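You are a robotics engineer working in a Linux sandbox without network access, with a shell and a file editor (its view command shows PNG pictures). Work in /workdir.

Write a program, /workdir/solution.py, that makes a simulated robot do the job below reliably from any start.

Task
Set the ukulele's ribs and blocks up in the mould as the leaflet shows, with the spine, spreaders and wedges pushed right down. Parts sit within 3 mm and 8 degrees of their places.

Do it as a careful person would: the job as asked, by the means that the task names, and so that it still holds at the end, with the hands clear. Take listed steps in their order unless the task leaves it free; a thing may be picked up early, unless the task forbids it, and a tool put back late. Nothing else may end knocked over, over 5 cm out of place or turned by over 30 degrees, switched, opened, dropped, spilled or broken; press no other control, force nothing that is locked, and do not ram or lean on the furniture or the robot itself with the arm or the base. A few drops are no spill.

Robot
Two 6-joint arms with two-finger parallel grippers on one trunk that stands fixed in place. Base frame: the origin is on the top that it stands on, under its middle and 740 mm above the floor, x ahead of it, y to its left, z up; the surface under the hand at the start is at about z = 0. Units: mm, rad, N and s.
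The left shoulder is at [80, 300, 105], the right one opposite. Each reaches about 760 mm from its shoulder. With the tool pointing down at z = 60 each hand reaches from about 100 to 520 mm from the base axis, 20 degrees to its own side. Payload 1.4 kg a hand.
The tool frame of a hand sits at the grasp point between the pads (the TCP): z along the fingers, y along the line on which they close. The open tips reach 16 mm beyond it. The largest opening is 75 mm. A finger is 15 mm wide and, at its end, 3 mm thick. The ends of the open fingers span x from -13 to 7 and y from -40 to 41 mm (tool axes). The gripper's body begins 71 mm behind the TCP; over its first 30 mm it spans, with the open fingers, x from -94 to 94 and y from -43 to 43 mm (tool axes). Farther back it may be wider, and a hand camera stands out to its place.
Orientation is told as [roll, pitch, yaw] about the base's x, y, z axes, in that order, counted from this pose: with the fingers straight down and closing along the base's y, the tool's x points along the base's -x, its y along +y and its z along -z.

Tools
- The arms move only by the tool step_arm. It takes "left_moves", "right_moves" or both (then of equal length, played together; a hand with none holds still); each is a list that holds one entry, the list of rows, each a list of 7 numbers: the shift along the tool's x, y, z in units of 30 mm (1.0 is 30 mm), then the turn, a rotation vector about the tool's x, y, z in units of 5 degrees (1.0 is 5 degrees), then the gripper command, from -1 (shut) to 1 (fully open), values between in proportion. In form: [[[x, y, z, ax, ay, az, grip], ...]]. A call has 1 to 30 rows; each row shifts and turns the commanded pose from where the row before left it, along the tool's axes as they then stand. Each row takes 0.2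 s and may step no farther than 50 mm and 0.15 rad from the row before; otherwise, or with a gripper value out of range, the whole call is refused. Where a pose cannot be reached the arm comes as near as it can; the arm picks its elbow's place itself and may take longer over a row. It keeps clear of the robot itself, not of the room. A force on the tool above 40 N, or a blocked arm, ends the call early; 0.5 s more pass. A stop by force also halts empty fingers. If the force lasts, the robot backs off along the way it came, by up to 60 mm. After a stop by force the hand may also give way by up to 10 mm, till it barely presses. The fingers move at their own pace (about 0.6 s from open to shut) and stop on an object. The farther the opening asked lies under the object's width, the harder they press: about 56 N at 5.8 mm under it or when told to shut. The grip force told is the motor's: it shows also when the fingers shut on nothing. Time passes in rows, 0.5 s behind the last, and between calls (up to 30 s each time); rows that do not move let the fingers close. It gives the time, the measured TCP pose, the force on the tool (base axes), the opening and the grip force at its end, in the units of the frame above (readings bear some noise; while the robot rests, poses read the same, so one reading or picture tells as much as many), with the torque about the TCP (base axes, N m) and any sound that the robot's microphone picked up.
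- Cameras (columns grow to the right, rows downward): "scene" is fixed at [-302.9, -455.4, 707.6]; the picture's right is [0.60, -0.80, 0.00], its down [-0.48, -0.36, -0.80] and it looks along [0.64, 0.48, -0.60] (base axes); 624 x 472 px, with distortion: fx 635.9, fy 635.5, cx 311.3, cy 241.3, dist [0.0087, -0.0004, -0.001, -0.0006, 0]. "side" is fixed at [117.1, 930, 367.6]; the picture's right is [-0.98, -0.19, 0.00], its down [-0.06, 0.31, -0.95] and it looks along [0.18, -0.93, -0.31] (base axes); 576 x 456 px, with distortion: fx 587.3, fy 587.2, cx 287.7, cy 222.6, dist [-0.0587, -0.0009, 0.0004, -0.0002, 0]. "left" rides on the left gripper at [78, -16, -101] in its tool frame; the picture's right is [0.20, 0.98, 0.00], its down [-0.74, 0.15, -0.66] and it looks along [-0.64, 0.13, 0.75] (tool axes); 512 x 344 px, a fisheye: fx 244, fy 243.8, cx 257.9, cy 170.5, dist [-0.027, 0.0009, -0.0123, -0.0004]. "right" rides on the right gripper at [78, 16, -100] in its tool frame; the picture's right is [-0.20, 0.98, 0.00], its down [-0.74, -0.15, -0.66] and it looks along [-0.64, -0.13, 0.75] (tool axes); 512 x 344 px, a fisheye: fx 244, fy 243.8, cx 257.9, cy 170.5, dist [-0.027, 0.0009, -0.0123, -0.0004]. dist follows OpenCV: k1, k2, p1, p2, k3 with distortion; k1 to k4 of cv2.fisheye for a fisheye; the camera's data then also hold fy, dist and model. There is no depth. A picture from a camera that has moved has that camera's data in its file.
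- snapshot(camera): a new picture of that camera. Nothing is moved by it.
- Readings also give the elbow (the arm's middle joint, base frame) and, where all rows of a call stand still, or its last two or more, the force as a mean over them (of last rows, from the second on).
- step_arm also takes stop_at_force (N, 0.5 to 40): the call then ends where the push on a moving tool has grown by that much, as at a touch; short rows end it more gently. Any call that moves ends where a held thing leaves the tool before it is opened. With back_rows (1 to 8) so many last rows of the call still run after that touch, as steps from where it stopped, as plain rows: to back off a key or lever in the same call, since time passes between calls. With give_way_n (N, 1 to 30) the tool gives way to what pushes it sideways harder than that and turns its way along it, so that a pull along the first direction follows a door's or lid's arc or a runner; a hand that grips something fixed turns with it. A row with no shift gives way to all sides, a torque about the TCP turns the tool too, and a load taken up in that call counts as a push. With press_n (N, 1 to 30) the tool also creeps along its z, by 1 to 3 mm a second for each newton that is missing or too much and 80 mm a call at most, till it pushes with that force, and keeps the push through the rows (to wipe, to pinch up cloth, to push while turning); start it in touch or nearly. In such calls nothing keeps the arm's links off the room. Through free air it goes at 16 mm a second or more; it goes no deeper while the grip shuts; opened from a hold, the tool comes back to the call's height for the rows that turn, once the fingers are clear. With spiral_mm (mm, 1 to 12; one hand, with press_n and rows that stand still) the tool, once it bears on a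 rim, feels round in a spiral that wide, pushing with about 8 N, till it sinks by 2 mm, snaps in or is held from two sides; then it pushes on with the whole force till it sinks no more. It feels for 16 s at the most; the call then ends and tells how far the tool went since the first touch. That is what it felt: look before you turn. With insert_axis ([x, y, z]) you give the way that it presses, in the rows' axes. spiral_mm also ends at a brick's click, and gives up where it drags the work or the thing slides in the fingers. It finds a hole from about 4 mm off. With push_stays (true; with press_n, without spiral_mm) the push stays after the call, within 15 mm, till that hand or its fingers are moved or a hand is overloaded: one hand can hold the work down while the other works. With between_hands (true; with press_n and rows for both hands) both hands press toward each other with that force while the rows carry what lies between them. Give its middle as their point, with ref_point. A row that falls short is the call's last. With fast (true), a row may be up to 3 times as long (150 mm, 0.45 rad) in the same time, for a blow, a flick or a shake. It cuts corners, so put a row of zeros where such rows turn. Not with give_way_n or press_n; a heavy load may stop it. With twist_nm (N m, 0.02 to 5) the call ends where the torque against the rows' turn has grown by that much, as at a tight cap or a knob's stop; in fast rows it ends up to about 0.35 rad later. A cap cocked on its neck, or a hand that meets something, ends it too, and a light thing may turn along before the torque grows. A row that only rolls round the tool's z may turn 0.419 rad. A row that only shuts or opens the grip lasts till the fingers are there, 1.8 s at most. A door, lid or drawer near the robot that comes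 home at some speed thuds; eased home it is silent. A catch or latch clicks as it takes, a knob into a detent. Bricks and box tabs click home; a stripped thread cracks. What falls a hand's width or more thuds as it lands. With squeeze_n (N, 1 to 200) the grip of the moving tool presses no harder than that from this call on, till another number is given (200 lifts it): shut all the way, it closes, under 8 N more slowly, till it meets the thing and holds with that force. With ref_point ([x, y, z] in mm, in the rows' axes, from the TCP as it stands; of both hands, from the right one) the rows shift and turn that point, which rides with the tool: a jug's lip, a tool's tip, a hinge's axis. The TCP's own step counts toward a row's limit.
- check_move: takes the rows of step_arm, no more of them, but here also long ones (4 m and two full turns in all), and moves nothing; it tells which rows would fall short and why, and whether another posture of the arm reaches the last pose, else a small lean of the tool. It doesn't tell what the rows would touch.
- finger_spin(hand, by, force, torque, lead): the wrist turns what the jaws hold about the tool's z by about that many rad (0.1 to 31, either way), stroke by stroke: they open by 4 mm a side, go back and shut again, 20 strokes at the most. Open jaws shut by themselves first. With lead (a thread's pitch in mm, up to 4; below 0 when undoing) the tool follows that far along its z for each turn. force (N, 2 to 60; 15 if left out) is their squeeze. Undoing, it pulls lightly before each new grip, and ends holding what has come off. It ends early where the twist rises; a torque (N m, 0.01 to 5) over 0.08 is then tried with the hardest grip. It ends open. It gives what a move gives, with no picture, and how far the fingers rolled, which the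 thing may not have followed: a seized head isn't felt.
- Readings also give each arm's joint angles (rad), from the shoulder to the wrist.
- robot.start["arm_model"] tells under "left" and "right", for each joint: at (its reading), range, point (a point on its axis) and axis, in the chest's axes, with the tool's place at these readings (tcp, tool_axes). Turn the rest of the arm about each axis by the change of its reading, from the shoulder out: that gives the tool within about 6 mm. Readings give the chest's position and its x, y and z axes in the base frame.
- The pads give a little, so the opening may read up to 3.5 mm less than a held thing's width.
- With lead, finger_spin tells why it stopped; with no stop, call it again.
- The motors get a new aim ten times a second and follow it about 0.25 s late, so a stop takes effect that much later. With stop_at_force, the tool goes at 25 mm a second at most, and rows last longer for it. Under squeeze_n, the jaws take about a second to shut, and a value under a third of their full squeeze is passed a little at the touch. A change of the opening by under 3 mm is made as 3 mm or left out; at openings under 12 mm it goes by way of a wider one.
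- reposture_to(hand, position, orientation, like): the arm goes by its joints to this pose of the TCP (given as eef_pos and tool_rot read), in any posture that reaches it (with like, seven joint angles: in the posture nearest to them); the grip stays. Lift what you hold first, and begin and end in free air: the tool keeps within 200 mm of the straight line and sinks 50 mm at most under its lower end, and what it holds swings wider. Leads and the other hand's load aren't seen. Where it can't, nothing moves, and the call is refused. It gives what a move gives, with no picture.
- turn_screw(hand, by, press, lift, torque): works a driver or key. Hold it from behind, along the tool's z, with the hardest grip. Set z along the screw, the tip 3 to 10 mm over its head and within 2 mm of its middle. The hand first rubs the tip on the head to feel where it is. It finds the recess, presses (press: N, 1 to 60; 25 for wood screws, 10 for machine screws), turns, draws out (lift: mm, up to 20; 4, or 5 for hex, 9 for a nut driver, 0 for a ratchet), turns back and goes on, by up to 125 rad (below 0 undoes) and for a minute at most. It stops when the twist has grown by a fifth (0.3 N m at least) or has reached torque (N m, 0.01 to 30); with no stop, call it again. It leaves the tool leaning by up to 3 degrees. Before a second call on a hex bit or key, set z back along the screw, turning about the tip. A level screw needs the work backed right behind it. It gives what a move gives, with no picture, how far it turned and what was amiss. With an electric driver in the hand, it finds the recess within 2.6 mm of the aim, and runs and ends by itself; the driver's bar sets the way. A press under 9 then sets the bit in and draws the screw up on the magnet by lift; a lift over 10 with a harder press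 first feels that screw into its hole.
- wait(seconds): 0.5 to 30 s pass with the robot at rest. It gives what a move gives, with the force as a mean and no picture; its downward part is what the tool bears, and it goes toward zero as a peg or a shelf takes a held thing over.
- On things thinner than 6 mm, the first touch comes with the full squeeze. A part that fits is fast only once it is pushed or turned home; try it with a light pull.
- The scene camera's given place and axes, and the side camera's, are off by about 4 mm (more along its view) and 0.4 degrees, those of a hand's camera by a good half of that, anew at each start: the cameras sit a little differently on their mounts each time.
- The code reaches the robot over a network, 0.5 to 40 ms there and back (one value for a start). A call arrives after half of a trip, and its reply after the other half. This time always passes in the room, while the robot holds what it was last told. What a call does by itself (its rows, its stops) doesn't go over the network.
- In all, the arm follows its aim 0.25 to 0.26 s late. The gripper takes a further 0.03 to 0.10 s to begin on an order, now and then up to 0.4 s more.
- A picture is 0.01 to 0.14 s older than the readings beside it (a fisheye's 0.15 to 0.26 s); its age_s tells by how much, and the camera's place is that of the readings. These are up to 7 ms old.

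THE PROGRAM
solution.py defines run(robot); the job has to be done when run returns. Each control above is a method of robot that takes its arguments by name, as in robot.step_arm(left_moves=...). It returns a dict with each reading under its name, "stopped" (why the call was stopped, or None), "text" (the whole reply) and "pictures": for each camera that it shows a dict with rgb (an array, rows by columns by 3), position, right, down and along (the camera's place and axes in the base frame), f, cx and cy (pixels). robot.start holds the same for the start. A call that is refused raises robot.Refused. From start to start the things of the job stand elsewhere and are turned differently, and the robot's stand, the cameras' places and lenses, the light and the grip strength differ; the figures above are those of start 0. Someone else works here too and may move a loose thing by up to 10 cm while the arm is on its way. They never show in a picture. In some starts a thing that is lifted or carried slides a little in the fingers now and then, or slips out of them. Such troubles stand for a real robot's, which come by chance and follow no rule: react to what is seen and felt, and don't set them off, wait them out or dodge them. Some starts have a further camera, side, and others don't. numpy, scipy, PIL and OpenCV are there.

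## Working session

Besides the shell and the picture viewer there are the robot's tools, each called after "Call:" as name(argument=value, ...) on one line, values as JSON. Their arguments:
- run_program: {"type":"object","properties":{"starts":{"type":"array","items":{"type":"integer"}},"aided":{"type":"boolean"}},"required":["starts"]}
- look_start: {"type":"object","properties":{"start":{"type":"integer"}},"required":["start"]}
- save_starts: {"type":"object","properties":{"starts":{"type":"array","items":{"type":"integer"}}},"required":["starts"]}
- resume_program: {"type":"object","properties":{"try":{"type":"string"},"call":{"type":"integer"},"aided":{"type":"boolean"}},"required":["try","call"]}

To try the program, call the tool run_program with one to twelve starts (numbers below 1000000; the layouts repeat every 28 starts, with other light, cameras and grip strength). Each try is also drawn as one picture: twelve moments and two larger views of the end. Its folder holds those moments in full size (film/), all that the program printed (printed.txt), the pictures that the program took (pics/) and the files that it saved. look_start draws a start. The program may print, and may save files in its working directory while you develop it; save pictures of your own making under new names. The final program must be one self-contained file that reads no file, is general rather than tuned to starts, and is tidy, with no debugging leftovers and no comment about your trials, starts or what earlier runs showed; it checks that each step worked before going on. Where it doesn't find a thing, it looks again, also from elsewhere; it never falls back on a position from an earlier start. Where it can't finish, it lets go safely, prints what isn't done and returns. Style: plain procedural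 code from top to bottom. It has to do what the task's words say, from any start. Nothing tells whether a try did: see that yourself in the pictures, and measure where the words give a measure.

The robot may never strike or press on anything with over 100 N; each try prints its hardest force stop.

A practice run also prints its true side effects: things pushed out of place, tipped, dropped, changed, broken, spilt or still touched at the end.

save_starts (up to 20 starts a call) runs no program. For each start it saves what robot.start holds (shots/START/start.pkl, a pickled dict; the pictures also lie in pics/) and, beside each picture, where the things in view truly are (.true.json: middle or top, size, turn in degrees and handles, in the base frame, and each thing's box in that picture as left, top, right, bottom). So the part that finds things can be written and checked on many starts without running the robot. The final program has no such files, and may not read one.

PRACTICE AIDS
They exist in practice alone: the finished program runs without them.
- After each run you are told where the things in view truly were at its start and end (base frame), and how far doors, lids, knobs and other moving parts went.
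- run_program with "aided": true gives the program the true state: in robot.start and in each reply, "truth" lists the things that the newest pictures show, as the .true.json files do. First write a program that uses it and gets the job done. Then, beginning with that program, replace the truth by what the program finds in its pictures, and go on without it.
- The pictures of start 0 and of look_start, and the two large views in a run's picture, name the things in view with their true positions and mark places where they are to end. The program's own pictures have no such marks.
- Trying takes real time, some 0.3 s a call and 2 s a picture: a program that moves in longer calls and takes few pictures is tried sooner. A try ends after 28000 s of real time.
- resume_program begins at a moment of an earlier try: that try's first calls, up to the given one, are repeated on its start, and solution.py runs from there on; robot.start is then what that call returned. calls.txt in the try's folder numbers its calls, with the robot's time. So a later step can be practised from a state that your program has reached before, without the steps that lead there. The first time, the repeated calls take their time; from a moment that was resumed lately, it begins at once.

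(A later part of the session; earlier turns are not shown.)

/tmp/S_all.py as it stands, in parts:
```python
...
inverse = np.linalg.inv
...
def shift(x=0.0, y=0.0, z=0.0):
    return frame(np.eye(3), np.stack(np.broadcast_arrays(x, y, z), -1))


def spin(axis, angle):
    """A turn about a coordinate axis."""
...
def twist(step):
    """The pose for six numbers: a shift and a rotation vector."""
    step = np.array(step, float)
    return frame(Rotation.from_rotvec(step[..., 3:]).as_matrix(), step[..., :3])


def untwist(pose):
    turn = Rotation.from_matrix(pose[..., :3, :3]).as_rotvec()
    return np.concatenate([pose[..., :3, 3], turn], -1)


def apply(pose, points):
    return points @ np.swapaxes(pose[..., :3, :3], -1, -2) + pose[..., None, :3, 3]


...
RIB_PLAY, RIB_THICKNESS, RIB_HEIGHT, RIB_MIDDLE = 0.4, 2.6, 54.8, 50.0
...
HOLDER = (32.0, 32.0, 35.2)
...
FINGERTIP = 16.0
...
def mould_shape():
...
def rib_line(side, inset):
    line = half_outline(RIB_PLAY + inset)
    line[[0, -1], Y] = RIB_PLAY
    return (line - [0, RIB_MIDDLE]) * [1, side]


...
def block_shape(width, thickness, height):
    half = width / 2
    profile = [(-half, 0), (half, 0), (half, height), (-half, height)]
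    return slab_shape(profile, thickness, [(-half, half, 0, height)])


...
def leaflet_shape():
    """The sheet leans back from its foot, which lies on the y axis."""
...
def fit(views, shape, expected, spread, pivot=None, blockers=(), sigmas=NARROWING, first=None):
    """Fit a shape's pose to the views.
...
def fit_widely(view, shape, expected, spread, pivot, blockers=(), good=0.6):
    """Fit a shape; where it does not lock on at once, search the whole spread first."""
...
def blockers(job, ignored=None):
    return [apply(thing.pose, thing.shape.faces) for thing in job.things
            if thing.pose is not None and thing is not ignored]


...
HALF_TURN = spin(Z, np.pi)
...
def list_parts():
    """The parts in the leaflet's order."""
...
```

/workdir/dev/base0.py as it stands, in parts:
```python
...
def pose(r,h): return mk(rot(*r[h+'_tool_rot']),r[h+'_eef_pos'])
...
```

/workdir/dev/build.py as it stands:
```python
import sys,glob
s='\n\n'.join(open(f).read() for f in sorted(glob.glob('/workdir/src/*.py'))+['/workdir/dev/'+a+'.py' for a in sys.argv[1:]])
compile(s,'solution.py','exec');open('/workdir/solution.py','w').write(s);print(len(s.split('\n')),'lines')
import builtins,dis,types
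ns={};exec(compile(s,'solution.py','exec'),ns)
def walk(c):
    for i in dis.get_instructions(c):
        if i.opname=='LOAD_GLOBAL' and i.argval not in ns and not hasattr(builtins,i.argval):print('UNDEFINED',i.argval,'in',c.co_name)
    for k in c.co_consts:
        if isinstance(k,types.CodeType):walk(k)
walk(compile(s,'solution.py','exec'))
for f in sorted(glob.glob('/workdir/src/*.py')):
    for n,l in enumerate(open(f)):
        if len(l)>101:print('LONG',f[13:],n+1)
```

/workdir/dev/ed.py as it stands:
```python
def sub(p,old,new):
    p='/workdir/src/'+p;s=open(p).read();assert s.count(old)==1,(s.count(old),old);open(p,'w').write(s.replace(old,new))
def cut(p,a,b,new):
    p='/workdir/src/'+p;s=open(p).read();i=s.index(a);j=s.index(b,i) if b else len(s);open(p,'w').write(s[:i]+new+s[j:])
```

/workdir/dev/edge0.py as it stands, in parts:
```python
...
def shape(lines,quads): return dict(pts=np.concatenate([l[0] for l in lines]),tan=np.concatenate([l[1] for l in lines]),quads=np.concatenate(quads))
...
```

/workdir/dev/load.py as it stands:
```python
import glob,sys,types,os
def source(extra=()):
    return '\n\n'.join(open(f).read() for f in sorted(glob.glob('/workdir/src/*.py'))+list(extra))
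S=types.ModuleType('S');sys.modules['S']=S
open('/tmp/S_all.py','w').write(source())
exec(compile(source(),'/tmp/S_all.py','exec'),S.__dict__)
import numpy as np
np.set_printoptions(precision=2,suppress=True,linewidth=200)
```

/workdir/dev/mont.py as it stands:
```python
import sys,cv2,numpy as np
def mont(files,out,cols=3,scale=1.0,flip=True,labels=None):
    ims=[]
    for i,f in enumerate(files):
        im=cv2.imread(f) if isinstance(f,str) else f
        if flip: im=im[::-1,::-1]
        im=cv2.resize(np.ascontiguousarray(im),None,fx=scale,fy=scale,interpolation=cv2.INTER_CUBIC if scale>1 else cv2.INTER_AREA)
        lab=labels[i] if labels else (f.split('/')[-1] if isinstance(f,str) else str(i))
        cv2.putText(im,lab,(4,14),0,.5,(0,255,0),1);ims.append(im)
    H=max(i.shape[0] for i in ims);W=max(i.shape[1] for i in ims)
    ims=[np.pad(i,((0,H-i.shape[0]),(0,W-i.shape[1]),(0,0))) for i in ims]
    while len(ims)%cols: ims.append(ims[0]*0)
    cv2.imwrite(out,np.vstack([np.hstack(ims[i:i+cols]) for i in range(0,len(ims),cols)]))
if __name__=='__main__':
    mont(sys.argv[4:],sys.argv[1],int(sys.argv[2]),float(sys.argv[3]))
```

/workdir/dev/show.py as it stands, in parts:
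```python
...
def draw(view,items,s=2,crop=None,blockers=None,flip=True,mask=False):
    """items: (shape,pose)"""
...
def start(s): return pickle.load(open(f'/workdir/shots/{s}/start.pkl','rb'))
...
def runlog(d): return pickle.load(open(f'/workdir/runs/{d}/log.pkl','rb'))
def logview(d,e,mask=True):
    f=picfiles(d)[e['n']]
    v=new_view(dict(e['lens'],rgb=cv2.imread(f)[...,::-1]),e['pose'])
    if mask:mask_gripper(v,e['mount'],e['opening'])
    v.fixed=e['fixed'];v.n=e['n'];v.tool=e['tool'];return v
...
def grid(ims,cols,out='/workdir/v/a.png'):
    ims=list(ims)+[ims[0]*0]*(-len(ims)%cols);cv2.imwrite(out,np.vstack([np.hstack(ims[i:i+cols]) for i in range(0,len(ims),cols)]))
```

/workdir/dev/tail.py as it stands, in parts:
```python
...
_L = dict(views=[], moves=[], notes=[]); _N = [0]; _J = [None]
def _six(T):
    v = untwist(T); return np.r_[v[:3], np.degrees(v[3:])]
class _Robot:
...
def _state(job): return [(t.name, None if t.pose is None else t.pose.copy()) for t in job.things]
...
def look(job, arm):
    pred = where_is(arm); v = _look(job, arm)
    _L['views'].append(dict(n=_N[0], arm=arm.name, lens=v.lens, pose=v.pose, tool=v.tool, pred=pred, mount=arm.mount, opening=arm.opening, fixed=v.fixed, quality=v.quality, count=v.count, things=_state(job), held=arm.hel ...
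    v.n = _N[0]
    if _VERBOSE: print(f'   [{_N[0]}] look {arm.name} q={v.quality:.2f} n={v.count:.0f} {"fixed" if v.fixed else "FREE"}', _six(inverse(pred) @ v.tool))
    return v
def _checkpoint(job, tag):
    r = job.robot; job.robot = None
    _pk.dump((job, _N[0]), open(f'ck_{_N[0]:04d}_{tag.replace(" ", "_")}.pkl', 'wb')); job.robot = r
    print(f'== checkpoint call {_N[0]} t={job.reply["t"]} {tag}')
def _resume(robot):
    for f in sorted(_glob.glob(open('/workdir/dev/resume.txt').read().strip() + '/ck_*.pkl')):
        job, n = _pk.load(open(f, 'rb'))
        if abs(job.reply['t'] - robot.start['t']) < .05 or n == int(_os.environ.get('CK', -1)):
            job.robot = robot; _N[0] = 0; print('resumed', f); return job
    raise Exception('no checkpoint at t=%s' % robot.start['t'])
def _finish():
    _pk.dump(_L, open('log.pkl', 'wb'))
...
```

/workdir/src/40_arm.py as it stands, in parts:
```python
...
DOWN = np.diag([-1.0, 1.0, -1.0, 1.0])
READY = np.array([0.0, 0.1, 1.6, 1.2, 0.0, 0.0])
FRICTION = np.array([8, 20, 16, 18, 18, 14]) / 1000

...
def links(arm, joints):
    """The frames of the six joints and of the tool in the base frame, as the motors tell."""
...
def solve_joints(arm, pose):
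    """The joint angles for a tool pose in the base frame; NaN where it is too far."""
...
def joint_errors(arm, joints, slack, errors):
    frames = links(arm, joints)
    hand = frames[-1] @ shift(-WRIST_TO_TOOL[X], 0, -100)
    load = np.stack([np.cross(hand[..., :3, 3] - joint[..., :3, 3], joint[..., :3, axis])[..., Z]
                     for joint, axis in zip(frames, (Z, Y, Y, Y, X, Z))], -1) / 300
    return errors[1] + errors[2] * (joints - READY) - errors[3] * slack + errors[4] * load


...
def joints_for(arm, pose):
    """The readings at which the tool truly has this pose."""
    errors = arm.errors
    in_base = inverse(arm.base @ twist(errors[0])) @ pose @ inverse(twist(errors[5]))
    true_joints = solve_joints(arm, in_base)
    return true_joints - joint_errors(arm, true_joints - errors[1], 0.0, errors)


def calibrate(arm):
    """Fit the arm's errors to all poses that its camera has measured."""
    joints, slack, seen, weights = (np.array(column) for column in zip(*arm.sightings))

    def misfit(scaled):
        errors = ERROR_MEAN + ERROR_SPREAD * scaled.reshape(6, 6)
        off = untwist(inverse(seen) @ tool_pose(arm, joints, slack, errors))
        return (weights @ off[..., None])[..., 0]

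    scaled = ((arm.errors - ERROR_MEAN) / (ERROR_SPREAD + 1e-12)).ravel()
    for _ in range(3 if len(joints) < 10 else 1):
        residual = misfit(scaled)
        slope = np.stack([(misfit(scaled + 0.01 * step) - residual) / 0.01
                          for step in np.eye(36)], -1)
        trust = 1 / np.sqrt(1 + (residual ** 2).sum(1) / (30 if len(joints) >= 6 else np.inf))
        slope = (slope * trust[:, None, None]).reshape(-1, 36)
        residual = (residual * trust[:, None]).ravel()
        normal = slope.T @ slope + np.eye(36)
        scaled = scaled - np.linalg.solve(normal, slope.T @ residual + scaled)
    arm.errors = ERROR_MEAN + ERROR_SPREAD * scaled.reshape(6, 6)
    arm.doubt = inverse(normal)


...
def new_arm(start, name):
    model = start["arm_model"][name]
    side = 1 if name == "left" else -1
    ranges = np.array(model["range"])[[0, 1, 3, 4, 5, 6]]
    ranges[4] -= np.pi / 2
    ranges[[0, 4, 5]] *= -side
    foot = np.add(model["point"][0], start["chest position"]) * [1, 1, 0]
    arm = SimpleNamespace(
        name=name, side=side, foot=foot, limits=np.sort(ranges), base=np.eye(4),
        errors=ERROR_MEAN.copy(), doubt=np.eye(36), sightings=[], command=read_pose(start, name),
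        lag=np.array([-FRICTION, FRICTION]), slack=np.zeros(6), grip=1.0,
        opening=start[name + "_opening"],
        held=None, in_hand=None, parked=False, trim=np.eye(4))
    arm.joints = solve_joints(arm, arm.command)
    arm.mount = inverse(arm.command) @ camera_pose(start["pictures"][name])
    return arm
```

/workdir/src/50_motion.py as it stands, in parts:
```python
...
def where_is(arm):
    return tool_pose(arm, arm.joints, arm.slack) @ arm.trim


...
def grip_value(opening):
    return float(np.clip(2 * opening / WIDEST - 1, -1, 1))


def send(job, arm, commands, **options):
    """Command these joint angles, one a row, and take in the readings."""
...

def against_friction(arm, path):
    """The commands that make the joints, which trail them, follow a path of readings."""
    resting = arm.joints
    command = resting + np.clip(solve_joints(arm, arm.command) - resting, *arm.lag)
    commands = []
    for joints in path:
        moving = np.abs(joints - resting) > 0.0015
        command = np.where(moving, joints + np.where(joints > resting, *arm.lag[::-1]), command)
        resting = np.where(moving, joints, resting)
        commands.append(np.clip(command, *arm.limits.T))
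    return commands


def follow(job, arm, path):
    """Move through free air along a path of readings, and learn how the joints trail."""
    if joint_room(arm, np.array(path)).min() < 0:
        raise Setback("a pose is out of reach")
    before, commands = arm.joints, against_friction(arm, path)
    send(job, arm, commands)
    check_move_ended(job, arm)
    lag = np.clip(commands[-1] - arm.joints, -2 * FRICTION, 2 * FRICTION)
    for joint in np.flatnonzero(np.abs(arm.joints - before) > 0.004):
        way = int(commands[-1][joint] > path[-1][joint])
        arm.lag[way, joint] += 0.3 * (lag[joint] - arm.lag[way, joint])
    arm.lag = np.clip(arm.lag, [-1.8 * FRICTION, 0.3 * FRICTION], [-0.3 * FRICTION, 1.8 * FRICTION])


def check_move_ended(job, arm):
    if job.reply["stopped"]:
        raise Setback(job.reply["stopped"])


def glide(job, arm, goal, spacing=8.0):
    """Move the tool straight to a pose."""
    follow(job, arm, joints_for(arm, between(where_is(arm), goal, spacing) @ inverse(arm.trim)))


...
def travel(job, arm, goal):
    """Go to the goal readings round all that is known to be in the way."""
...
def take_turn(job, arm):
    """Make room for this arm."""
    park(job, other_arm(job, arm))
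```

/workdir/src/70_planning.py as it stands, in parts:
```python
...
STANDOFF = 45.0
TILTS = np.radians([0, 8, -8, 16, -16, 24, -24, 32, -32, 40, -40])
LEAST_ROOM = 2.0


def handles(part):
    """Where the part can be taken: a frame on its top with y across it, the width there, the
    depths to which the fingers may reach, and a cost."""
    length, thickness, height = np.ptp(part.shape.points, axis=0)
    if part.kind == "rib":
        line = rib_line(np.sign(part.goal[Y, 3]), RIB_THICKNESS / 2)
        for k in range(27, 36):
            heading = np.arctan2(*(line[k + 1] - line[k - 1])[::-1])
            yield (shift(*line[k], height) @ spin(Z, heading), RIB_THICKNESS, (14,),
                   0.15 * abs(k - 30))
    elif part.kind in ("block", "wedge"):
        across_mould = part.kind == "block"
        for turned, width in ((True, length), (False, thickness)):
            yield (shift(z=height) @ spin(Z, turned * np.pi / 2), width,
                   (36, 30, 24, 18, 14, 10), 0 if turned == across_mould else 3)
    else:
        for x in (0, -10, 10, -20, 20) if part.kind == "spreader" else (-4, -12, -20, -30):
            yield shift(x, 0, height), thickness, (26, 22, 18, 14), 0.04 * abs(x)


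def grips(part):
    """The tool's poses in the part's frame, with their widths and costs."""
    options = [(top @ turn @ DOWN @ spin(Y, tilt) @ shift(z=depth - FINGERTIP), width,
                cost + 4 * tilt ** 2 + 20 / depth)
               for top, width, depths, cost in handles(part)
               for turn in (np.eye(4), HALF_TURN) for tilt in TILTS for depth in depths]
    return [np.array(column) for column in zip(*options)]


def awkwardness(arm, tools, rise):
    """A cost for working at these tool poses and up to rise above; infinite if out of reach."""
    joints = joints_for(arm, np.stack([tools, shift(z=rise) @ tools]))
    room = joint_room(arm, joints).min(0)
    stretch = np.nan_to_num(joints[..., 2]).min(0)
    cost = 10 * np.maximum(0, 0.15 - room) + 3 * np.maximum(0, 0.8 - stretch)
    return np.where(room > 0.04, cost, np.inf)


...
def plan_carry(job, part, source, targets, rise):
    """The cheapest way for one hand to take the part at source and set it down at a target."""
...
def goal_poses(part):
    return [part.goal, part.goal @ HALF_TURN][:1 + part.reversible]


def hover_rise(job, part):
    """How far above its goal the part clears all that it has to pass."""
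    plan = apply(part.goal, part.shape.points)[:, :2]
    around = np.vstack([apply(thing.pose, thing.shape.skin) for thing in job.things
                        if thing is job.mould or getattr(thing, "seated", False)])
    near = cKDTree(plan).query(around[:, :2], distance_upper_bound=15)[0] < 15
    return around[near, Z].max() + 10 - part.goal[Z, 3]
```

```bash
cd /workdir
cat > /tmp/e.py <<'E'
import sys;sys.path.insert(0,'/workdir/dev')
from ed import *
sub('40_arm.py','FRICTION = np','STIFFNESS = np.array([75, 70, 75, 9, 9.5, 9.5]) * 1000\nAXES = (Z, Y, Y, Y, X, Z)\nFRICTION = np')
sub('40_arm.py','zip(frames, (Z, Y, Y, Y, X, Z))]','zip(frames, AXES)]')
sub('40_arm.py','def calibrate(arm):','''def deflection(arm, joints, force, point, torque):
    """By how much the commands must lead the soft joints to exert a force and a torque."""
    frames = arm.base @ np.array(links(arm, joints)[:6])
    moments = np.cross(point - frames[:, :3, 3], force) + torque
    return (moments * frames[np.arange(6), :3, AXES]).sum(1) / STIFFNESS


def calibrate(arm):''')
cut('50_motion.py','def against_friction','def follow','''def against_friction(arm, path):
    """The commands that make the joints, which trail them and have play, follow a path."""
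    backlash = arm.errors[3]
    resting = arm.joints - backlash * arm.slack
    command = arm.joints + np.clip(solve_joints(arm, arm.command) - arm.joints, *arm.lag)
    commands = []
    for joints in path:
        moving = np.abs(joints - resting) > 0.0015
        lead = np.where(joints > resting, arm.lag[1] + backlash, arm.lag[0] - backlash)
        command = np.where(moving, joints + lead, command)
        resting = np.where(moving, joints, resting)
        commands.append(np.clip(command, *arm.limits.T))
    return commands


''')
cut('70_planning.py','def handles','def awkwardness','''def handles(part):
    """Where the part can be taken: a frame on its top with y across it, the width there, the
    depths to which the fingertips may reach, and a cost."""
    length, thickness, height = np.ptp(part.shape.points, axis=0)
    if part.kind == "rib":
        line = rib_line(np.sign(part.goal[Y, 3]), RIB_THICKNESS / 2)
        for k in range(25, 39):
            heading = np.arctan2(*(line[k + 1] - line[k - 1])[::-1])
            yield (shift(*line[k], height) @ spin(Z, heading), RIB_THICKNESS, (14, 12),
                   0.1 * abs(k - 31))
    elif part.kind in ("block", "wedge"):
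        across_mould = part.kind == "block"
        for turned, width in ((True, length), (False, thickness)):
            for x in (0, -3, 3):
                yield (shift(z=height) @ spin(Z, turned * np.pi / 2) @ shift(x), width,
                       (34, 28, 22, 16, 11), 3 * (turned != across_mould) + 0.1 * abs(x))
    else:
        for x in (0, -10, 10, -20, 20) if part.kind == "spreader" else (-4, -12, -20, -30):
            yield shift(x, 0, height), thickness, (26, 22, 18, 14), 0.04 * abs(x)


def grips(part):
    """The tool's poses in the part's frame, with their widths and costs."""
    options = [(top @ turn @ DOWN @ shift(z=depth - PAD) @ spin(Y, tilt) @ shift(z=PAD - FINGERTIP),
                width, cost + 4 * tilt ** 2 + 25 / depth)
               for top, width, depths, cost in handles(part)
               for turn in (np.eye(4), HALF_TURN) for tilt in TILTS for depth in depths]
    return [np.array(column) for column in zip(*options)]


''')
sub('70_planning.py','LEAST_ROOM = 2.0','LEAST_ROOM = 2.0\nPAD = 7.0')
E
python3 /tmp/e.py
cat > src/75_handling.py <<'E'
# ---------------------------------------------------------------------------------------------
# Taking, carrying and letting go
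# ---------------------------------------------------------------------------------------------

IN_GRIP = np.array([2.0, 0.3, 2.0, 0.008, 0.04, 0.015])


def set_fingers(job, arm, opening):
    arm.grip = grip_value(opening)
    send(job, arm, [solve_joints(arm, arm.command)] * 3)


def measure_held(job, arm):
    """Look at the part in the hand; give the view."""
    part, view = arm.held, look(job, arm)
    found = fit_widely(view, part.shape, part.pose, IN_GRIP, view.tool, blockers(job, part), 0.5)
    view.held = found
    part.pose, arm.in_hand = found.pose, inverse(view.tool) @ found.pose
    return view


def take(job, part, plan):
    arm = plan.arm
    take_turn(job, arm)
    arm.grip = grip_value(plan.opening)
    travel(job, arm, joints_for(arm, shift(z=STANDOFF) @ part.pose @ plan.hold))
    view = look(job, arm)
    found = fit_widely(view, part.shape, part.pose, (3, 3, 1, 0.006, 0.006, 0.04), part.pose,
                       blockers(job, part))
    print("  take", part.name, found.quality, found.count, _six(inverse(part.pose) @ found.pose))
    part.pose = found.pose
    glide(job, arm, shift(z=STANDOFF - 10) @ part.pose @ plan.hold, 5.0)
    glide(job, arm, part.pose @ plan.hold, 5.0)
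    off = untwist(inverse(part.pose @ plan.hold) @ where_is(arm)) * [1, 0, 1, 0, 1, 0]
    set_fingers(job, arm, 0.0)
    print("  opening", arm.opening, off)
    arm.held, arm.in_hand = part, inverse(plan.hold @ twist(off))
    glide(job, arm, shift(z=STANDOFF) @ where_is(arm), 6.0)


def bring_to(job, arm, pose, spacing=5.0):
    """Move the held part straight to a pose."""
    glide(job, arm, pose @ inverse(arm.in_hand), spacing)


def push(job, arm, poses, force, point=(0, 0, 0), torque=(0, 0, 0)):
    """Lead the held part along poses while a force on its point, and a torque, build up."""
    path = joints_for(arm, np.array(poses) @ inverse(arm.trim @ arm.in_hand))
    lead = deflection(arm, path[-1], force, apply(poses[-1], np.array([point], float)), torque)
    commands = path + np.linspace(arm.lead, lead, len(path) + 1)[1:]
    arm.lead = lead
    send(job, arm, np.clip(commands, *arm.limits.T))
    check_move_ended(job, arm)
    arm.held.pose = where_is(arm) @ arm.in_hand
E
sed -i 's/held=None, in_hand=None, parked=False, trim=np.eye(4))/held=None, in_hand=None, parked=False, trim=np.eye(4), lead=np.zeros(6))/' src/40_arm.py
cat >> dev/tail.py <<'E'
def _rep(job, arm, tag, ref=None):
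    ih = arm.in_hand; v = measure_held(job, arm); p = arm.held; ref = p.goal if ref is None else ref
    if (ref[:3, 0] @ p.pose[:3, 0]) < 0: e = _six(shift(*-ref[:3, 3]) @ p.pose @ HALF_TURN @ inverse(ref) @ shift(*ref[:3, 3]))
    else: e = _six(shift(*-ref[:3, 3]) @ p.pose @ inverse(ref) @ shift(*ref[:3, 3]))
    _L['views'][-1].update(things=_state(job), in_hand=arm.in_hand)
    print(f' [{_N[0]}] {tag}: {e} q{v.quality:.2f}/{v.held.quality:.2f} n{v.count:.0f}/{v.held.count:.0f} slip{_six(arm.in_hand @ inverse(ih))[[0, 2, 4]]} F{np.array(job.reply[arm.name + "_wrist_force"]).round()}')
    return e
E
cat > dev/ex10.py <<'E'
def run(robot):
    robot=_Robot(robot);globals()['_VERBOSE']=False
    try:
        job=_resume(robot)
        for a in job.arms:a.lead=np.zeros(6)
        p=job.parts[0];plan=plan_carry(job,p,p.pose,goal_poses(p),hover_rise(job,p));arm=plan.arm
        take(job,p,plan);_rep(job,arm,'lifted',p.pose)
        H=shift(0,-5,plan.rise)@plan.target
        travel(job,arm,joints_for(arm,H@inverse(arm.in_hand)));_rep(job,arm,'hover')
        H=shift(0,-5,40)@plan.target
        for i in range(3):bring_to(job,arm,H,3);_rep(job,arm,'servo')
        job.plan=plan;_checkpoint(job,'rib1 hover')
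        bring_to(job,arm,shift(z=-12)@H,2);_rep(job,arm,'probe')
        H=p.pose
        push(job,arm,[H]*3,(0,0,-4));_rep(job,arm,'push4')
    finally:_finish()
E
echo /workdir/runs/011_start2 > dev/resume.txt; python3 dev/build.py tail ex10
```

```text
1479 lines
```

Call:
resume_program(try="runs/011_start2", call=55)

```text
start 2: the program ran to its end; ended at 143 s after 20 calls; force stops 0; side effects: uk rib1 is still touched; picture: runs/012_start2/film.png
truly, at the start (base frame, mm): bent mahogany rib middle [310.0, -160.0, 28.0], turned -90.0 degrees; bent mahogany rib middle [310.0, 200.0, 28.0], turned 90.0 degrees; wide neck block middle [155.0, -135.0, 36.0], turned -117.0 degrees; narrow tail block middle [123.0, 49.0, 36.0], turned 175.0 degrees; notched spine middle [368.0, -305.0, 20.0], turned 80.0 degrees; long spreader middle [379.0, 308.0, 24.0], turned -31.0 degrees; short spreader middle [101.0, -144.0, 24.0], turned 98.0 degrees; medium spreader middle [211.0, 294.0, 24.0], turned -9.0 degrees; walnut wedge middle [375.0, -132.0, 48.0], turned 0.0 degrees; walnut wedge middle [375.0, 172.0, 48.0], turned 0.0 degrees; brass saddle middle [278.0, 356.0, 7.0], turned -90.0 degrees; silver bridge bar middle [387.0, 440.0, 6.0], turned 0.0 degrees; black tailpiece middle [330.0, 440.0, 6.0], turned 0.0 degrees; brass saddle middle [278.0, 404.0, 7.0], turned -90.0 degrees; brass thumb nut middle [228.0, 358.0, 5.0], turned -90.0 degrees; brass saddle middle [278.0, 452.0, 7.0], turned -90.0 degrees
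truly, at the end (base frame, mm): bent mahogany rib middle [310.0, -160.0, 28.0], turned -90.0 degrees; bent mahogany rib middle [311.0, 58.0, 74.0], turned 88.0 degrees; wide neck block middle [155.0, -135.0, 36.0], turned -117.0 degrees; narrow tail block middle [123.0, 49.0, 36.0], turned 175.0 degrees; notched spine middle [368.0, -305.0, 20.0], turned 80.0 degrees; long spreader middle [379.0, 308.0, 24.0], turned -31.0 degrees; short spreader middle [101.0, -144.0, 24.0], turned 98.0 degrees; medium spreader middle [211.0, 294.0, 24.0], turned -9.0 degrees; walnut wedge middle [375.0, -132.0, 48.0], turned 0.0 degrees; walnut wedge middle [375.0, 172.0, 48.0], turned 0.0 degrees; large volume potentiometer middle [139.0, -535.0, 18.0], turned -90.0 degrees; large volume potentiometer middle [69.0, -535.0, 18.0], turned -90.0 degrees; blue tone potentiometer middle [209.0, -535.0, 18.0], turned -90.0 degrees; black jack socket middle [278.0, -535.0, 11.0], turned -90.0 degrees; leaflet middle [571.0, 19.0, 133.0], turned -89.0 degrees; tapered control panel middle [70.0, -700.0, 11.0], turned -90.0 degrees
resumed /workdir/runs/011_start2/ck_0055_found.pkl
  take left rib 0.7867011773290562 133.56934000955084 [ 0.57  1.2  -0.35 -0.11 -0.01 -0.03]
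  opening 2.7 [ 0.18 -0.   -1.88  0.    0.   -0.  ]
 [8] lifted: [ 0.82 -1.51 43.28  1.16  0.72 -3.67] q0.80/0.74 n518/63 slip[ 1.58 -3.39  1.31] F[-0.  1. -3.]
 [10] hover: [ 0.21 -9.14 50.28 -0.46 -1.75 -0.85] q0.84/0.73 n453/65 slip[-0.23  0.63 -1.03] F[-3.  4. -3.]
 [12] servo: [ 2.1  -4.69 36.31  0.27 -0.52 -0.36] q0.85/0.75 n455/65 slip[-0.3   0.71 -0.29] F[-0. -2.  7.]
 [14] servo: [ 2.31 -4.76 37.96  0.15 -0.13 -0.03] q0.86/0.76 n454/65 slip[-0.36  0.49  0.07] F[-6.  3. -3.]
 [16] servo: [-1.32 -4.21 39.01  0.16  1.03  0.53] q0.84/0.77 n454/66 slip[-0.41  0.4   0.27] F[ 4. -2.  2.]
== checkpoint call 16 t=140.3 rib1 hover
 [18] probe: [ 1.05 -2.12 34.69 -0.11 -0.33 -0.72] q0.84/0.78 n465/66 slip[-0.02  0.02 -0.13] F[ 4. -4.  2.]
 [20] push4: [ 1.86 -2.45 31.11 -0.26 -0.88 -1.57] q0.85/0.78 n463/66 slip[-0.1   0.05 -0.37] F[-1. -0.  1.]
```

```bash
cd /workdir; cat >> dev/show.py <<'E'
@functools.lru_cache(None)
def shapes():
    P={p.name:p.shape for p in list_parts()};P.update(mould=mould_shape(),leaflet=leaflet_shape(),holder=block_shape(*HOLDER));return P
def overlay(d,n,s=2,crop=None,only=None):
    e=[e for e in runlog(d)['views'] if e['n']==n][0];v=logview(d,e);H=shapes()
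    its=[(H[k],T) for k,T in e['things'] if T is not None];B=[apply(T,h.faces) for h,T in its]
    if only is not None:its=[(H[k],T) for k,T in e['things'] if T is not None and any(o in k for o in only)]
    im=draw(v,its,s,crop,blockers=B);cv2.putText(im,str(n),(5,15),0,.5,(0,255,255),1);return im
E
python3 - <<'E'
import sys;sys.path.insert(0,'/workdir/dev')
from show import *
d='012_start2';grid([overlay(d,n,1.5,only=['left rib']) for n in(3,8,16,20)],2)
print([e['n'] for e in runlog(d)['views']])
for m in runlog(d)['moves']:print(m['n'],m['rows'],(m['cmd']-m['q'])*1e3,(m['q']-m['q0'])*1e3)
E
```

```text
Traceback (most recent call last):
  File "<stdin>", line 3, in <module>
  File "/workdir/dev/show.py", line 54, in overlay
    e=[e for e in runlog(d)['views'] if e['n']==n][0];v=logview(d,e);H=shapes()
                                                        ~~~~~~~^^^^^
  File "/workdir/dev/show.py", line 33, in logview
    f=picfiles(d)[e['n']]
      ~~~~~~~~~~~^^^^^^^^
KeyError: 3
```

View /workdir/v/a.png

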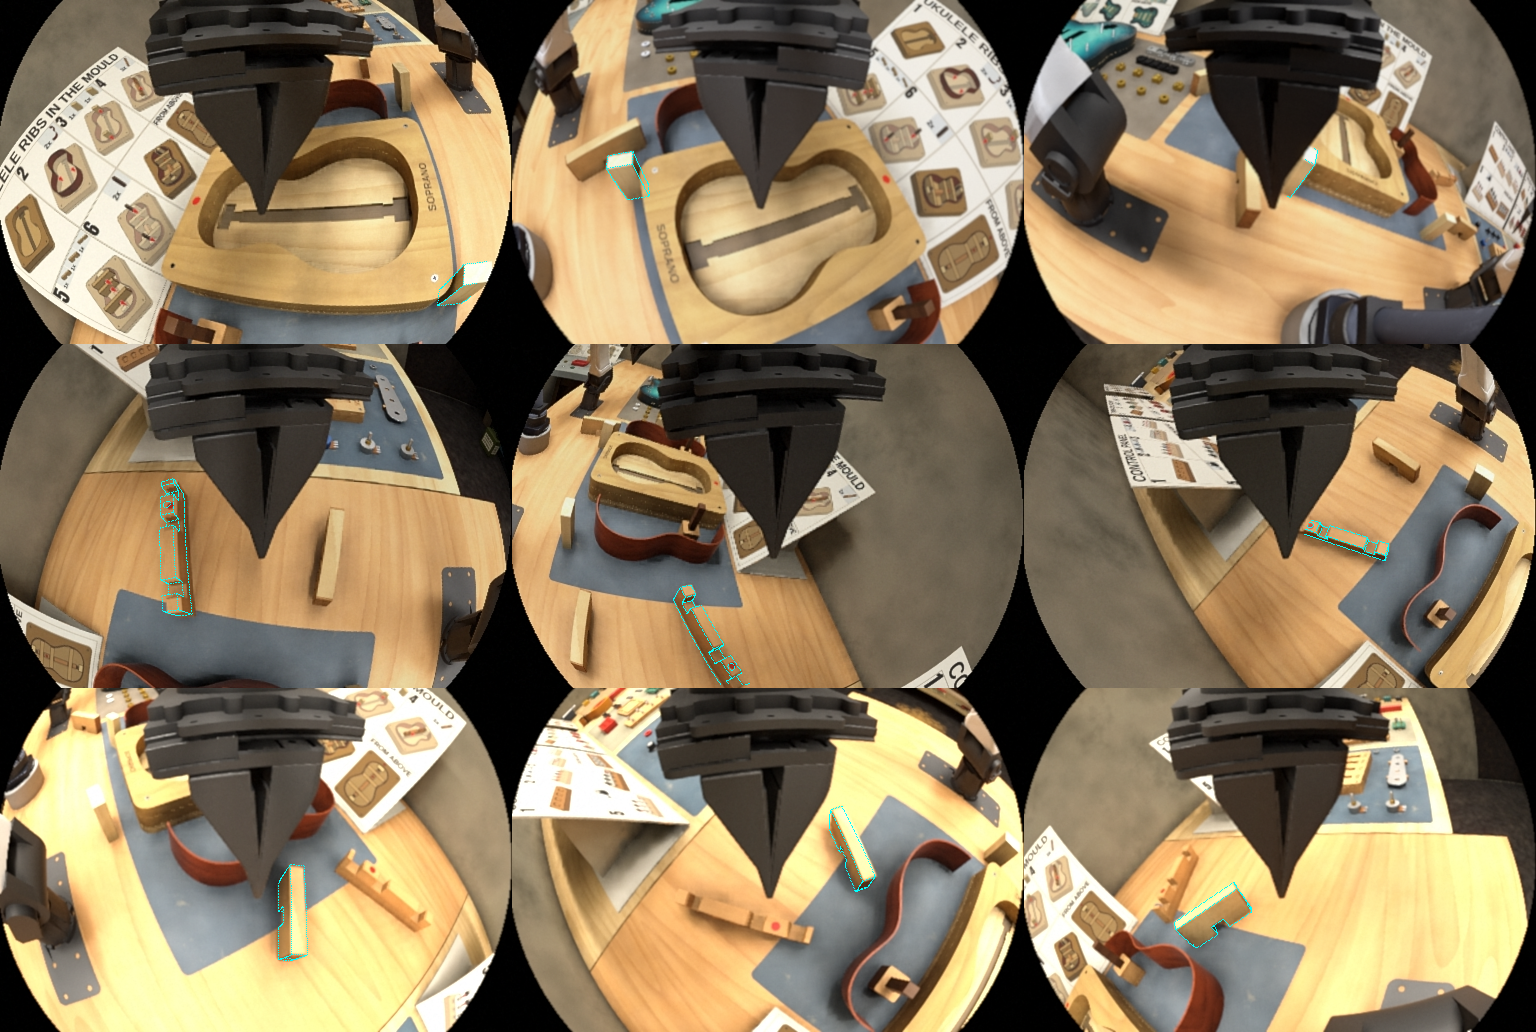

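```bash
cd /workdir; sed -n '1p;54,58p;$p' runs/012_start2/calls.txt; ls runs/012_start2/pics | head -12 | tr '\n' ' '; sed -i 's/job.robot = robot; _N\[0\] = 0;/job.robot = robot; _N[0] = n;/' dev/tail.py
python3 - <<'E'
import sys;sys.path.insert(0,'/workdir/dev')
from show import *
d='012_start2';L=runlog(d)
for e in L['views']:e['n']+=55
pickle.dump(L,open(f'runs/{d}/log.pkl','wb'))
grid([overlay(d,n+55,1.5,only=['left rib']) for n in(3,8,16,20)],2)
for m in runlog(d)['moves']:print(m['n'],m['rows'],((m['cmd']-m['q'])*1e3).round(),((m['q']-m['q0'])*1e3).round())
E
```

```text
1 1.4 s step_arm
54 118.0 s step_arm
55 118.0 s snapshot
56 121.9 s step_arm
57 126.3 s step_arm
58 126.3 s snapshot
75 143.3 s snapshot
071_right.json 071_right.png 075_left.json 075_left.png 081_left.json 081_left.png 083_left.json 083_left.png 085_left.json 085_left.png 087_left.json 087_left.png 1 16 [ -5.  -4.  12. -30.  20. -22.] [-1058.   -39.   151.   -88.   336. -1712.]
2 19 [-15.  18. -18.  15.  14.   6.] [-1395.   772.  -374.    46.    37.    82.]
4 3 [-13.  17.  15. -20. -19. -22.] [-17.   7.  42. -47. -11. -40.]
5 8 [ -8.  18.  20. -28. -19. -13.] [  -5.   24.  107. -129.   -2.  -12.]
6 3 [ -8.  21.  15. -19. -16. -10.] [-0. -3.  5. -8. -3. -3.]
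7 8 [ -6. -23. -22.  27. -14. -10.] [  -2.  -21. -151.  174.   -2.   -1.]
9 15 [ -3.  16. -15.  16.  17. -13.] [-346.  244. -398.  126.   17. -412.]
11 4 [ 12.  26.  18. -18.  21.  21.] [ 25.  13.  18. -21.   8.  18.]
13 2 [ 11.  17. -18.  22.  21. -12.] [  4.   3. -16.  23.   7. -27.]
15 1 [-13. -22.  18.  15.  16. -13.] [-6. -4.  3. 10.  7. -3.]
17 6 [-13.  -8.  26. -35. -14.  14.] [ -2. -21.  50. -57. -17.  28.]
19 3 [  0.  18.   2. -12. -14. -11.] [ 4.  1.  7. -9.  1.  2.]
```

View /workdir/v/a.png

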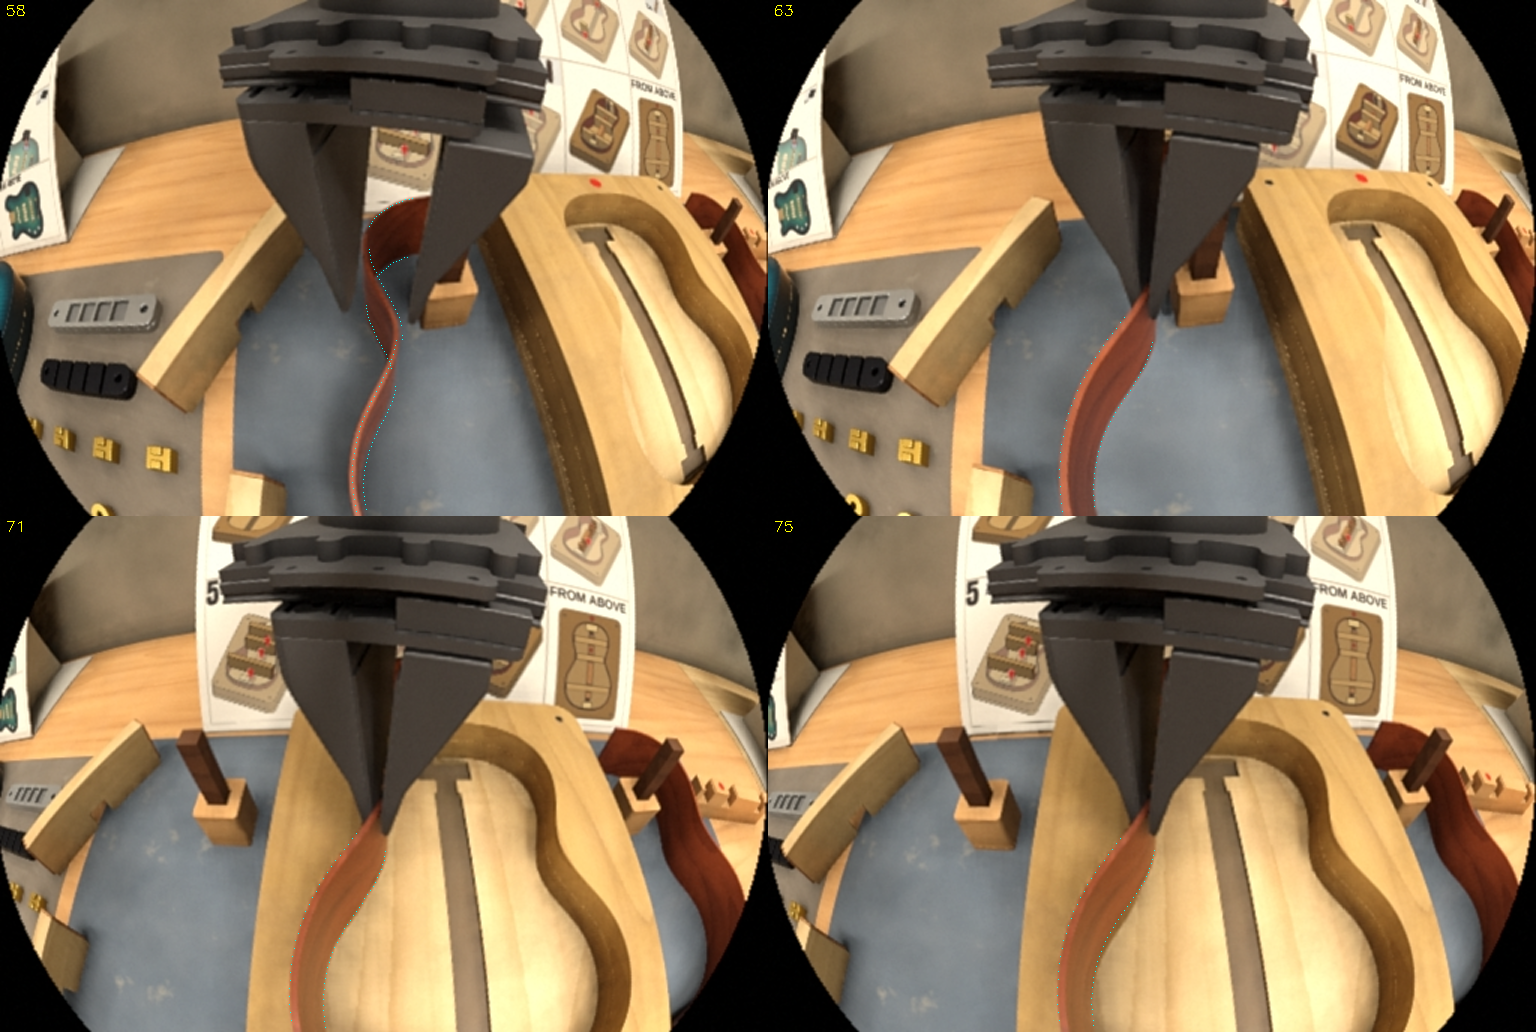

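```bash
cd /workdir; cat >> dev/tail.py <<'E'
def _pos(job, arm, tag, ref=None):
    v = look(job, arm); p = arm.held; ref = p.goal if ref is None else ref; P = p.pose
    if (ref[:3, 0] @ P[:3, 0]) < 0: P = P @ HALF_TURN
    e = _six(shift(*-ref[:3, 3]) @ P @ inverse(ref) @ shift(*ref[:3, 3]))
    print(f' [{_N[0]}] {tag}: {e} q{v.quality:.2f} F{np.array(job.reply[arm.name + "_wrist_force"]).round()}')
    return e
E
cat > dev/ex10.py <<'E'
def run(robot):
    robot=_Robot(robot);globals()['_VERBOSE']=False
    try:
        job=_resume(robot);_N[0]=71;plan=job.plan;arm=plan.arm;p=arm.held
        H=shift(0,-5,40)@plan.target
        bring_to(job,arm,shift(z=-12)@H,2);_pos(job,arm,'probe')
        push(job,arm,[shift(z=-12)@H]*3,(0,0,-5));_pos(job,arm,'push5')
        push(job,arm,[shift(z=-z)@H for z in range(14,30,3)],(0,0,-4));_pos(job,arm,'down')
        H=shift(0,-4,8)@plan.target
        for F in((0,0,0),(6,0,0),(-6,0,0),(6,0,0),(-6,0,0),(0,6,0),(5,6,0),(-5,6,0),(0,5,-10)):
            push(job,arm,[H]*4,F,(0,0,20));_pos(job,arm,str(F))
        push(job,arm,[plan.target]*4,(0,3,-8),(0,0,20));_rep(job,arm,'seat')
        push(job,arm,[p.pose]*4,(0,0,0));set_fingers(job,arm,12);arm.held=None;glide(job,arm,shift(z=40)@where_is(arm))
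        v=look(job,arm);f=fit([v],p.shape,p.goal,(2,2,1,.01,.01,.02),blockers=blockers(job,p));print(f.quality,f.count,_six(inverse(p.goal)@f.pose));p.pose=f.pose;p.seated=True
        _checkpoint(job,'rib1 done')
    finally:_finish()
E
echo /workdir/runs/012_start2 > dev/resume.txt; python3 dev/build.py tail ex10
```

```text
1485 lines
```

Call:
resume_program(try="runs/012_start2", call=71)

```text
start 2: the program ran to its end; ended at 163 s after 30 calls; force stops 0; side effects: none; picture: runs/013_start2/film.png
truly, at the start (base frame, mm): bent mahogany rib middle [310.0, -160.0, 28.0], turned -90.0 degrees; bent mahogany rib middle [310.0, 200.0, 28.0], turned 90.0 degrees; wide neck block middle [155.0, -135.0, 36.0], turned -117.0 degrees; narrow tail block middle [123.0, 49.0, 36.0], turned 175.0 degrees; notched spine middle [368.0, -305.0, 20.0], turned 80.0 degrees; long spreader middle [379.0, 308.0, 24.0], turned -31.0 degrees; short spreader middle [101.0, -144.0, 24.0], turned 98.0 degrees; medium spreader middle [211.0, 294.0, 24.0], turned -9.0 degrees; walnut wedge middle [375.0, -132.0, 48.0], turned 0.0 degrees; walnut wedge middle [375.0, 172.0, 48.0], turned 0.0 degrees; brass saddle middle [278.0, 356.0, 7.0], turned -90.0 degrees; silver bridge bar middle [387.0, 440.0, 6.0], turned 0.0 degrees; black tailpiece middle [330.0, 440.0, 6.0], turned 0.0 degrees; brass saddle middle [278.0, 404.0, 7.0], turned -90.0 degrees; brass thumb nut middle [228.0, 358.0, 5.0], turned -90.0 degrees; brass saddle middle [278.0, 452.0, 7.0], turned -90.0 degrees
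truly, at the end (base frame, mm): 
resumed /workdir/runs/012_start2/ck_0016_rib1_hover.pkl
 [73] probe: [ 0.84 -2.17 35.06  0.06 -0.17 -0.68] q0.85 F[ 4. -2.  6.]
 [75] push5: [ 0.67 -2.79 29.18  0.09 -0.25 -0.55] q0.84 F[-1.  1.  2.]
 [77] down: [ 0.82 -2.7  13.24  0.36  0.13 -0.45] q0.87 F[0. 0. 2.]
 [79] (0, 0, 0): [ 0.8  -2.79  9.06  0.45  0.09 -0.46] q0.86 F[ 3. -1.  1.]
 [81] (6, 0, 0): [ 0.97 -2.77  7.7   0.38  0.05 -0.5 ] q0.87 F[-3. -2.  1.]
 [83] (-6, 0, 0): [-0.3  -2.29  7.97  0.52  0.29 -0.25] q0.87 F[7. 1. 3.]
 [85] (6, 0, 0): [ 0.88 -2.22  7.59  0.49  0.04 -0.37] q0.87 F[-5.  1.  1.]
 [87] (-6, 0, 0): [-0.31 -1.23  7.88  0.69  0.23 -0.37] q0.86 F[6. 1. 2.]
 [89] (0, 6, 0): [-0.29  1.01  8.09  1.25  0.36 -0.05] q0.84 F[ 1. -6.  1.]
 [91] (5, 6, 0): [0.08 1.46 7.89 1.38 0.23 0.17] q0.84 F[-2. -5.  1.]
 [93] (-5, 6, 0): [-0.23  1.64  7.78  1.45  0.34  0.3 ] q0.85 F[ 6. -7.  1.]
 [95] (0, 5, -10): [0.18 1.67 2.07 1.44 0.21 0.39] q0.81 F[-3. -3.  5.]
 [97] seat: [-0.6   1.67  0.18  0.88  0.3   0.6 ] q0.79/0.69 n437/64 slip[ 0.08 -0.3   0.09] F[-0. -2. 10.]
0.7422247036807552 88.23487502194338 [ 0.35  0.94 -0.03  0.39 -0.24  0.13]
== checkpoint call 101 t=163.3 rib1 done
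```

```bash
cd /workdir; cat > dev/ex10.py <<'E'
def naive(job,p,plan,play=True):
    arm=plan.arm;G=plan.target
    _rep(job,arm,'hover')
    for z in {'rib':(60,),'block':(plan.rise,10),'spine':(plan.rise-5,10),'spreader':(61,41),'wedge':(plan.rise-3,46)}[p.kind]:
        off=shift(-np.sign(G[0,3])*3*(p.kind in('block','wedge') and z>50))
        bring_to(job,arm,shift(z=z)@off@G,3);_pos(job,arm,f'at {z:.0f}')
    bring_to(job,arm,shift(z=z)@G,3);_pos(job,arm,'again')
    _checkpoint(job,p.name+' hover')
    bring_to(job,arm,G,3);e=_pos(job,arm,'down')
    for k in range(3):
        push(job,arm,[G]*3,(0,0,-7));e=_pos(job,arm,'push')
        if e[2]<2:break
        for a in np.arange(8)*np.pi/2.5:push(job,arm,[G]*2,np.linalg.inv(G[:3,:3])@[0,0,-7]+(2.5+k)*np.array([np.cos(a),np.sin(a),0]))
    if e[2]<2 and play:
        for F in((4,0,-2),(-4,0,-2),(0,4,-2),(0,-4,-2)):push(job,arm,[G]*3,F);_pos(job,arm,str(F))
    push(job,arm,[G]*3,(0,0,-10));_rep(job,arm,'seat')
    push(job,arm,[p.pose]*3,(0,0,0));set_fingers(job,arm,plan.width+8);arm.held=None;glide(job,arm,shift(z=40)@where_is(arm))
    v=look(job,arm);f=fit([v],p.shape,p.pose,(2,2,2,.02,.02,.02),blockers=blockers(job,p));print('  final',round(f.quality,2),round(f.count),_six(shift(*-G[:3,3])@f.pose@inverse(G)@shift(*G[:3,3])));p.pose=f.pose;p.seated=True
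    _checkpoint(job,p.name+' done')
def run(robot):
    robot=_Robot(robot);globals()['_VERBOSE']=False
    try:
        job=_resume(robot)
        for p in [p for p in job.parts if not p.seated][:3]:
            plan=job.plan=plan_carry(job,p,p.pose,goal_poses(p),hover_rise(job,p));arm=plan.arm
            take(job,p,plan);_rep(job,arm,'lifted',p.pose)
            travel(job,arm,joints_for(arm,shift(z=plan.rise)@plan.target@inverse(arm.in_hand)))
            naive(job,p,plan)
    finally:_finish()
E
echo /workdir/runs/013_start2 > dev/resume.txt; python3 dev/build.py tail ex10
```

```text
1498 lines
```

Call:
resume_program(try="runs/013_start2", call=101)

```text
start 2: the program crashed; ended at 163 s after 0 calls; force stops 0; side effects: none; picture: runs/014_start2/film.png
truly, at the start (base frame, mm): bent mahogany rib middle [310.0, -160.0, 28.0], turned -90.0 degrees; bent mahogany rib middle [310.0, 200.0, 28.0], turned 90.0 degrees; wide neck block middle [155.0, -135.0, 36.0], turned -117.0 degrees; narrow tail block middle [123.0, 49.0, 36.0], turned 175.0 degrees; notched spine middle [368.0, -305.0, 20.0], turned 80.0 degrees; long spreader middle [379.0, 308.0, 24.0], turned -31.0 degrees; short spreader middle [101.0, -144.0, 24.0], turned 98.0 degrees; medium spreader middle [211.0, 294.0, 24.0], turned -9.0 degrees; walnut wedge middle [375.0, -132.0, 48.0], turned 0.0 degrees; walnut wedge middle [375.0, 172.0, 48.0], turned 0.0 degrees; brass saddle middle [278.0, 356.0, 7.0], turned -90.0 degrees; silver bridge bar middle [387.0, 440.0, 6.0], turned 0.0 degrees; black tailpiece middle [330.0, 440.0, 6.0], turned 0.0 degrees; brass saddle middle [278.0, 404.0, 7.0], turned -90.0 degrees; brass thumb nut middle [228.0, 358.0, 5.0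], turned -90.0 degrees; brass saddle middle [278.0, 452.0, 7.0], turned -90.0 degrees
truly, at the end (base frame, mm): 
Traceback (most recent call last):
  File "solution.py", line 1491, in run
    job=_resume(robot)
  File "solution.py", line 1450, in _resume
    raise Exception('no checkpoint at t=%s' % robot.start['t'])
Exception: no checkpoint at t=163.4
```

```bash
cd /workdir; cat > /tmp/e.py <<'E'
s=open('/workdir/dev/tail.py').read();i=s.index('def _resume');j=s.index('def _finish')
s=s[:i]+'''def _resume(robot):
    d, n = open('/workdir/dev/resume.txt').read().split()
    job, n = _pk.load(open(_glob.glob(f'/workdir/runs/{d}/ck_{int(n):04d}_*.pkl')[0], 'rb'))
    assert abs(job.reply['t'] - robot.start['t']) < 31, 'wrong checkpoint'
    job.robot = robot; _N[0] = n; return job
'''+s[j:]
open('/workdir/dev/tail.py','w').write(s)
E
python3 /tmp/e.py; echo 013_start2 101 > dev/resume.txt; python3 dev/build.py tail ex10
```

```text
1497 lines
```

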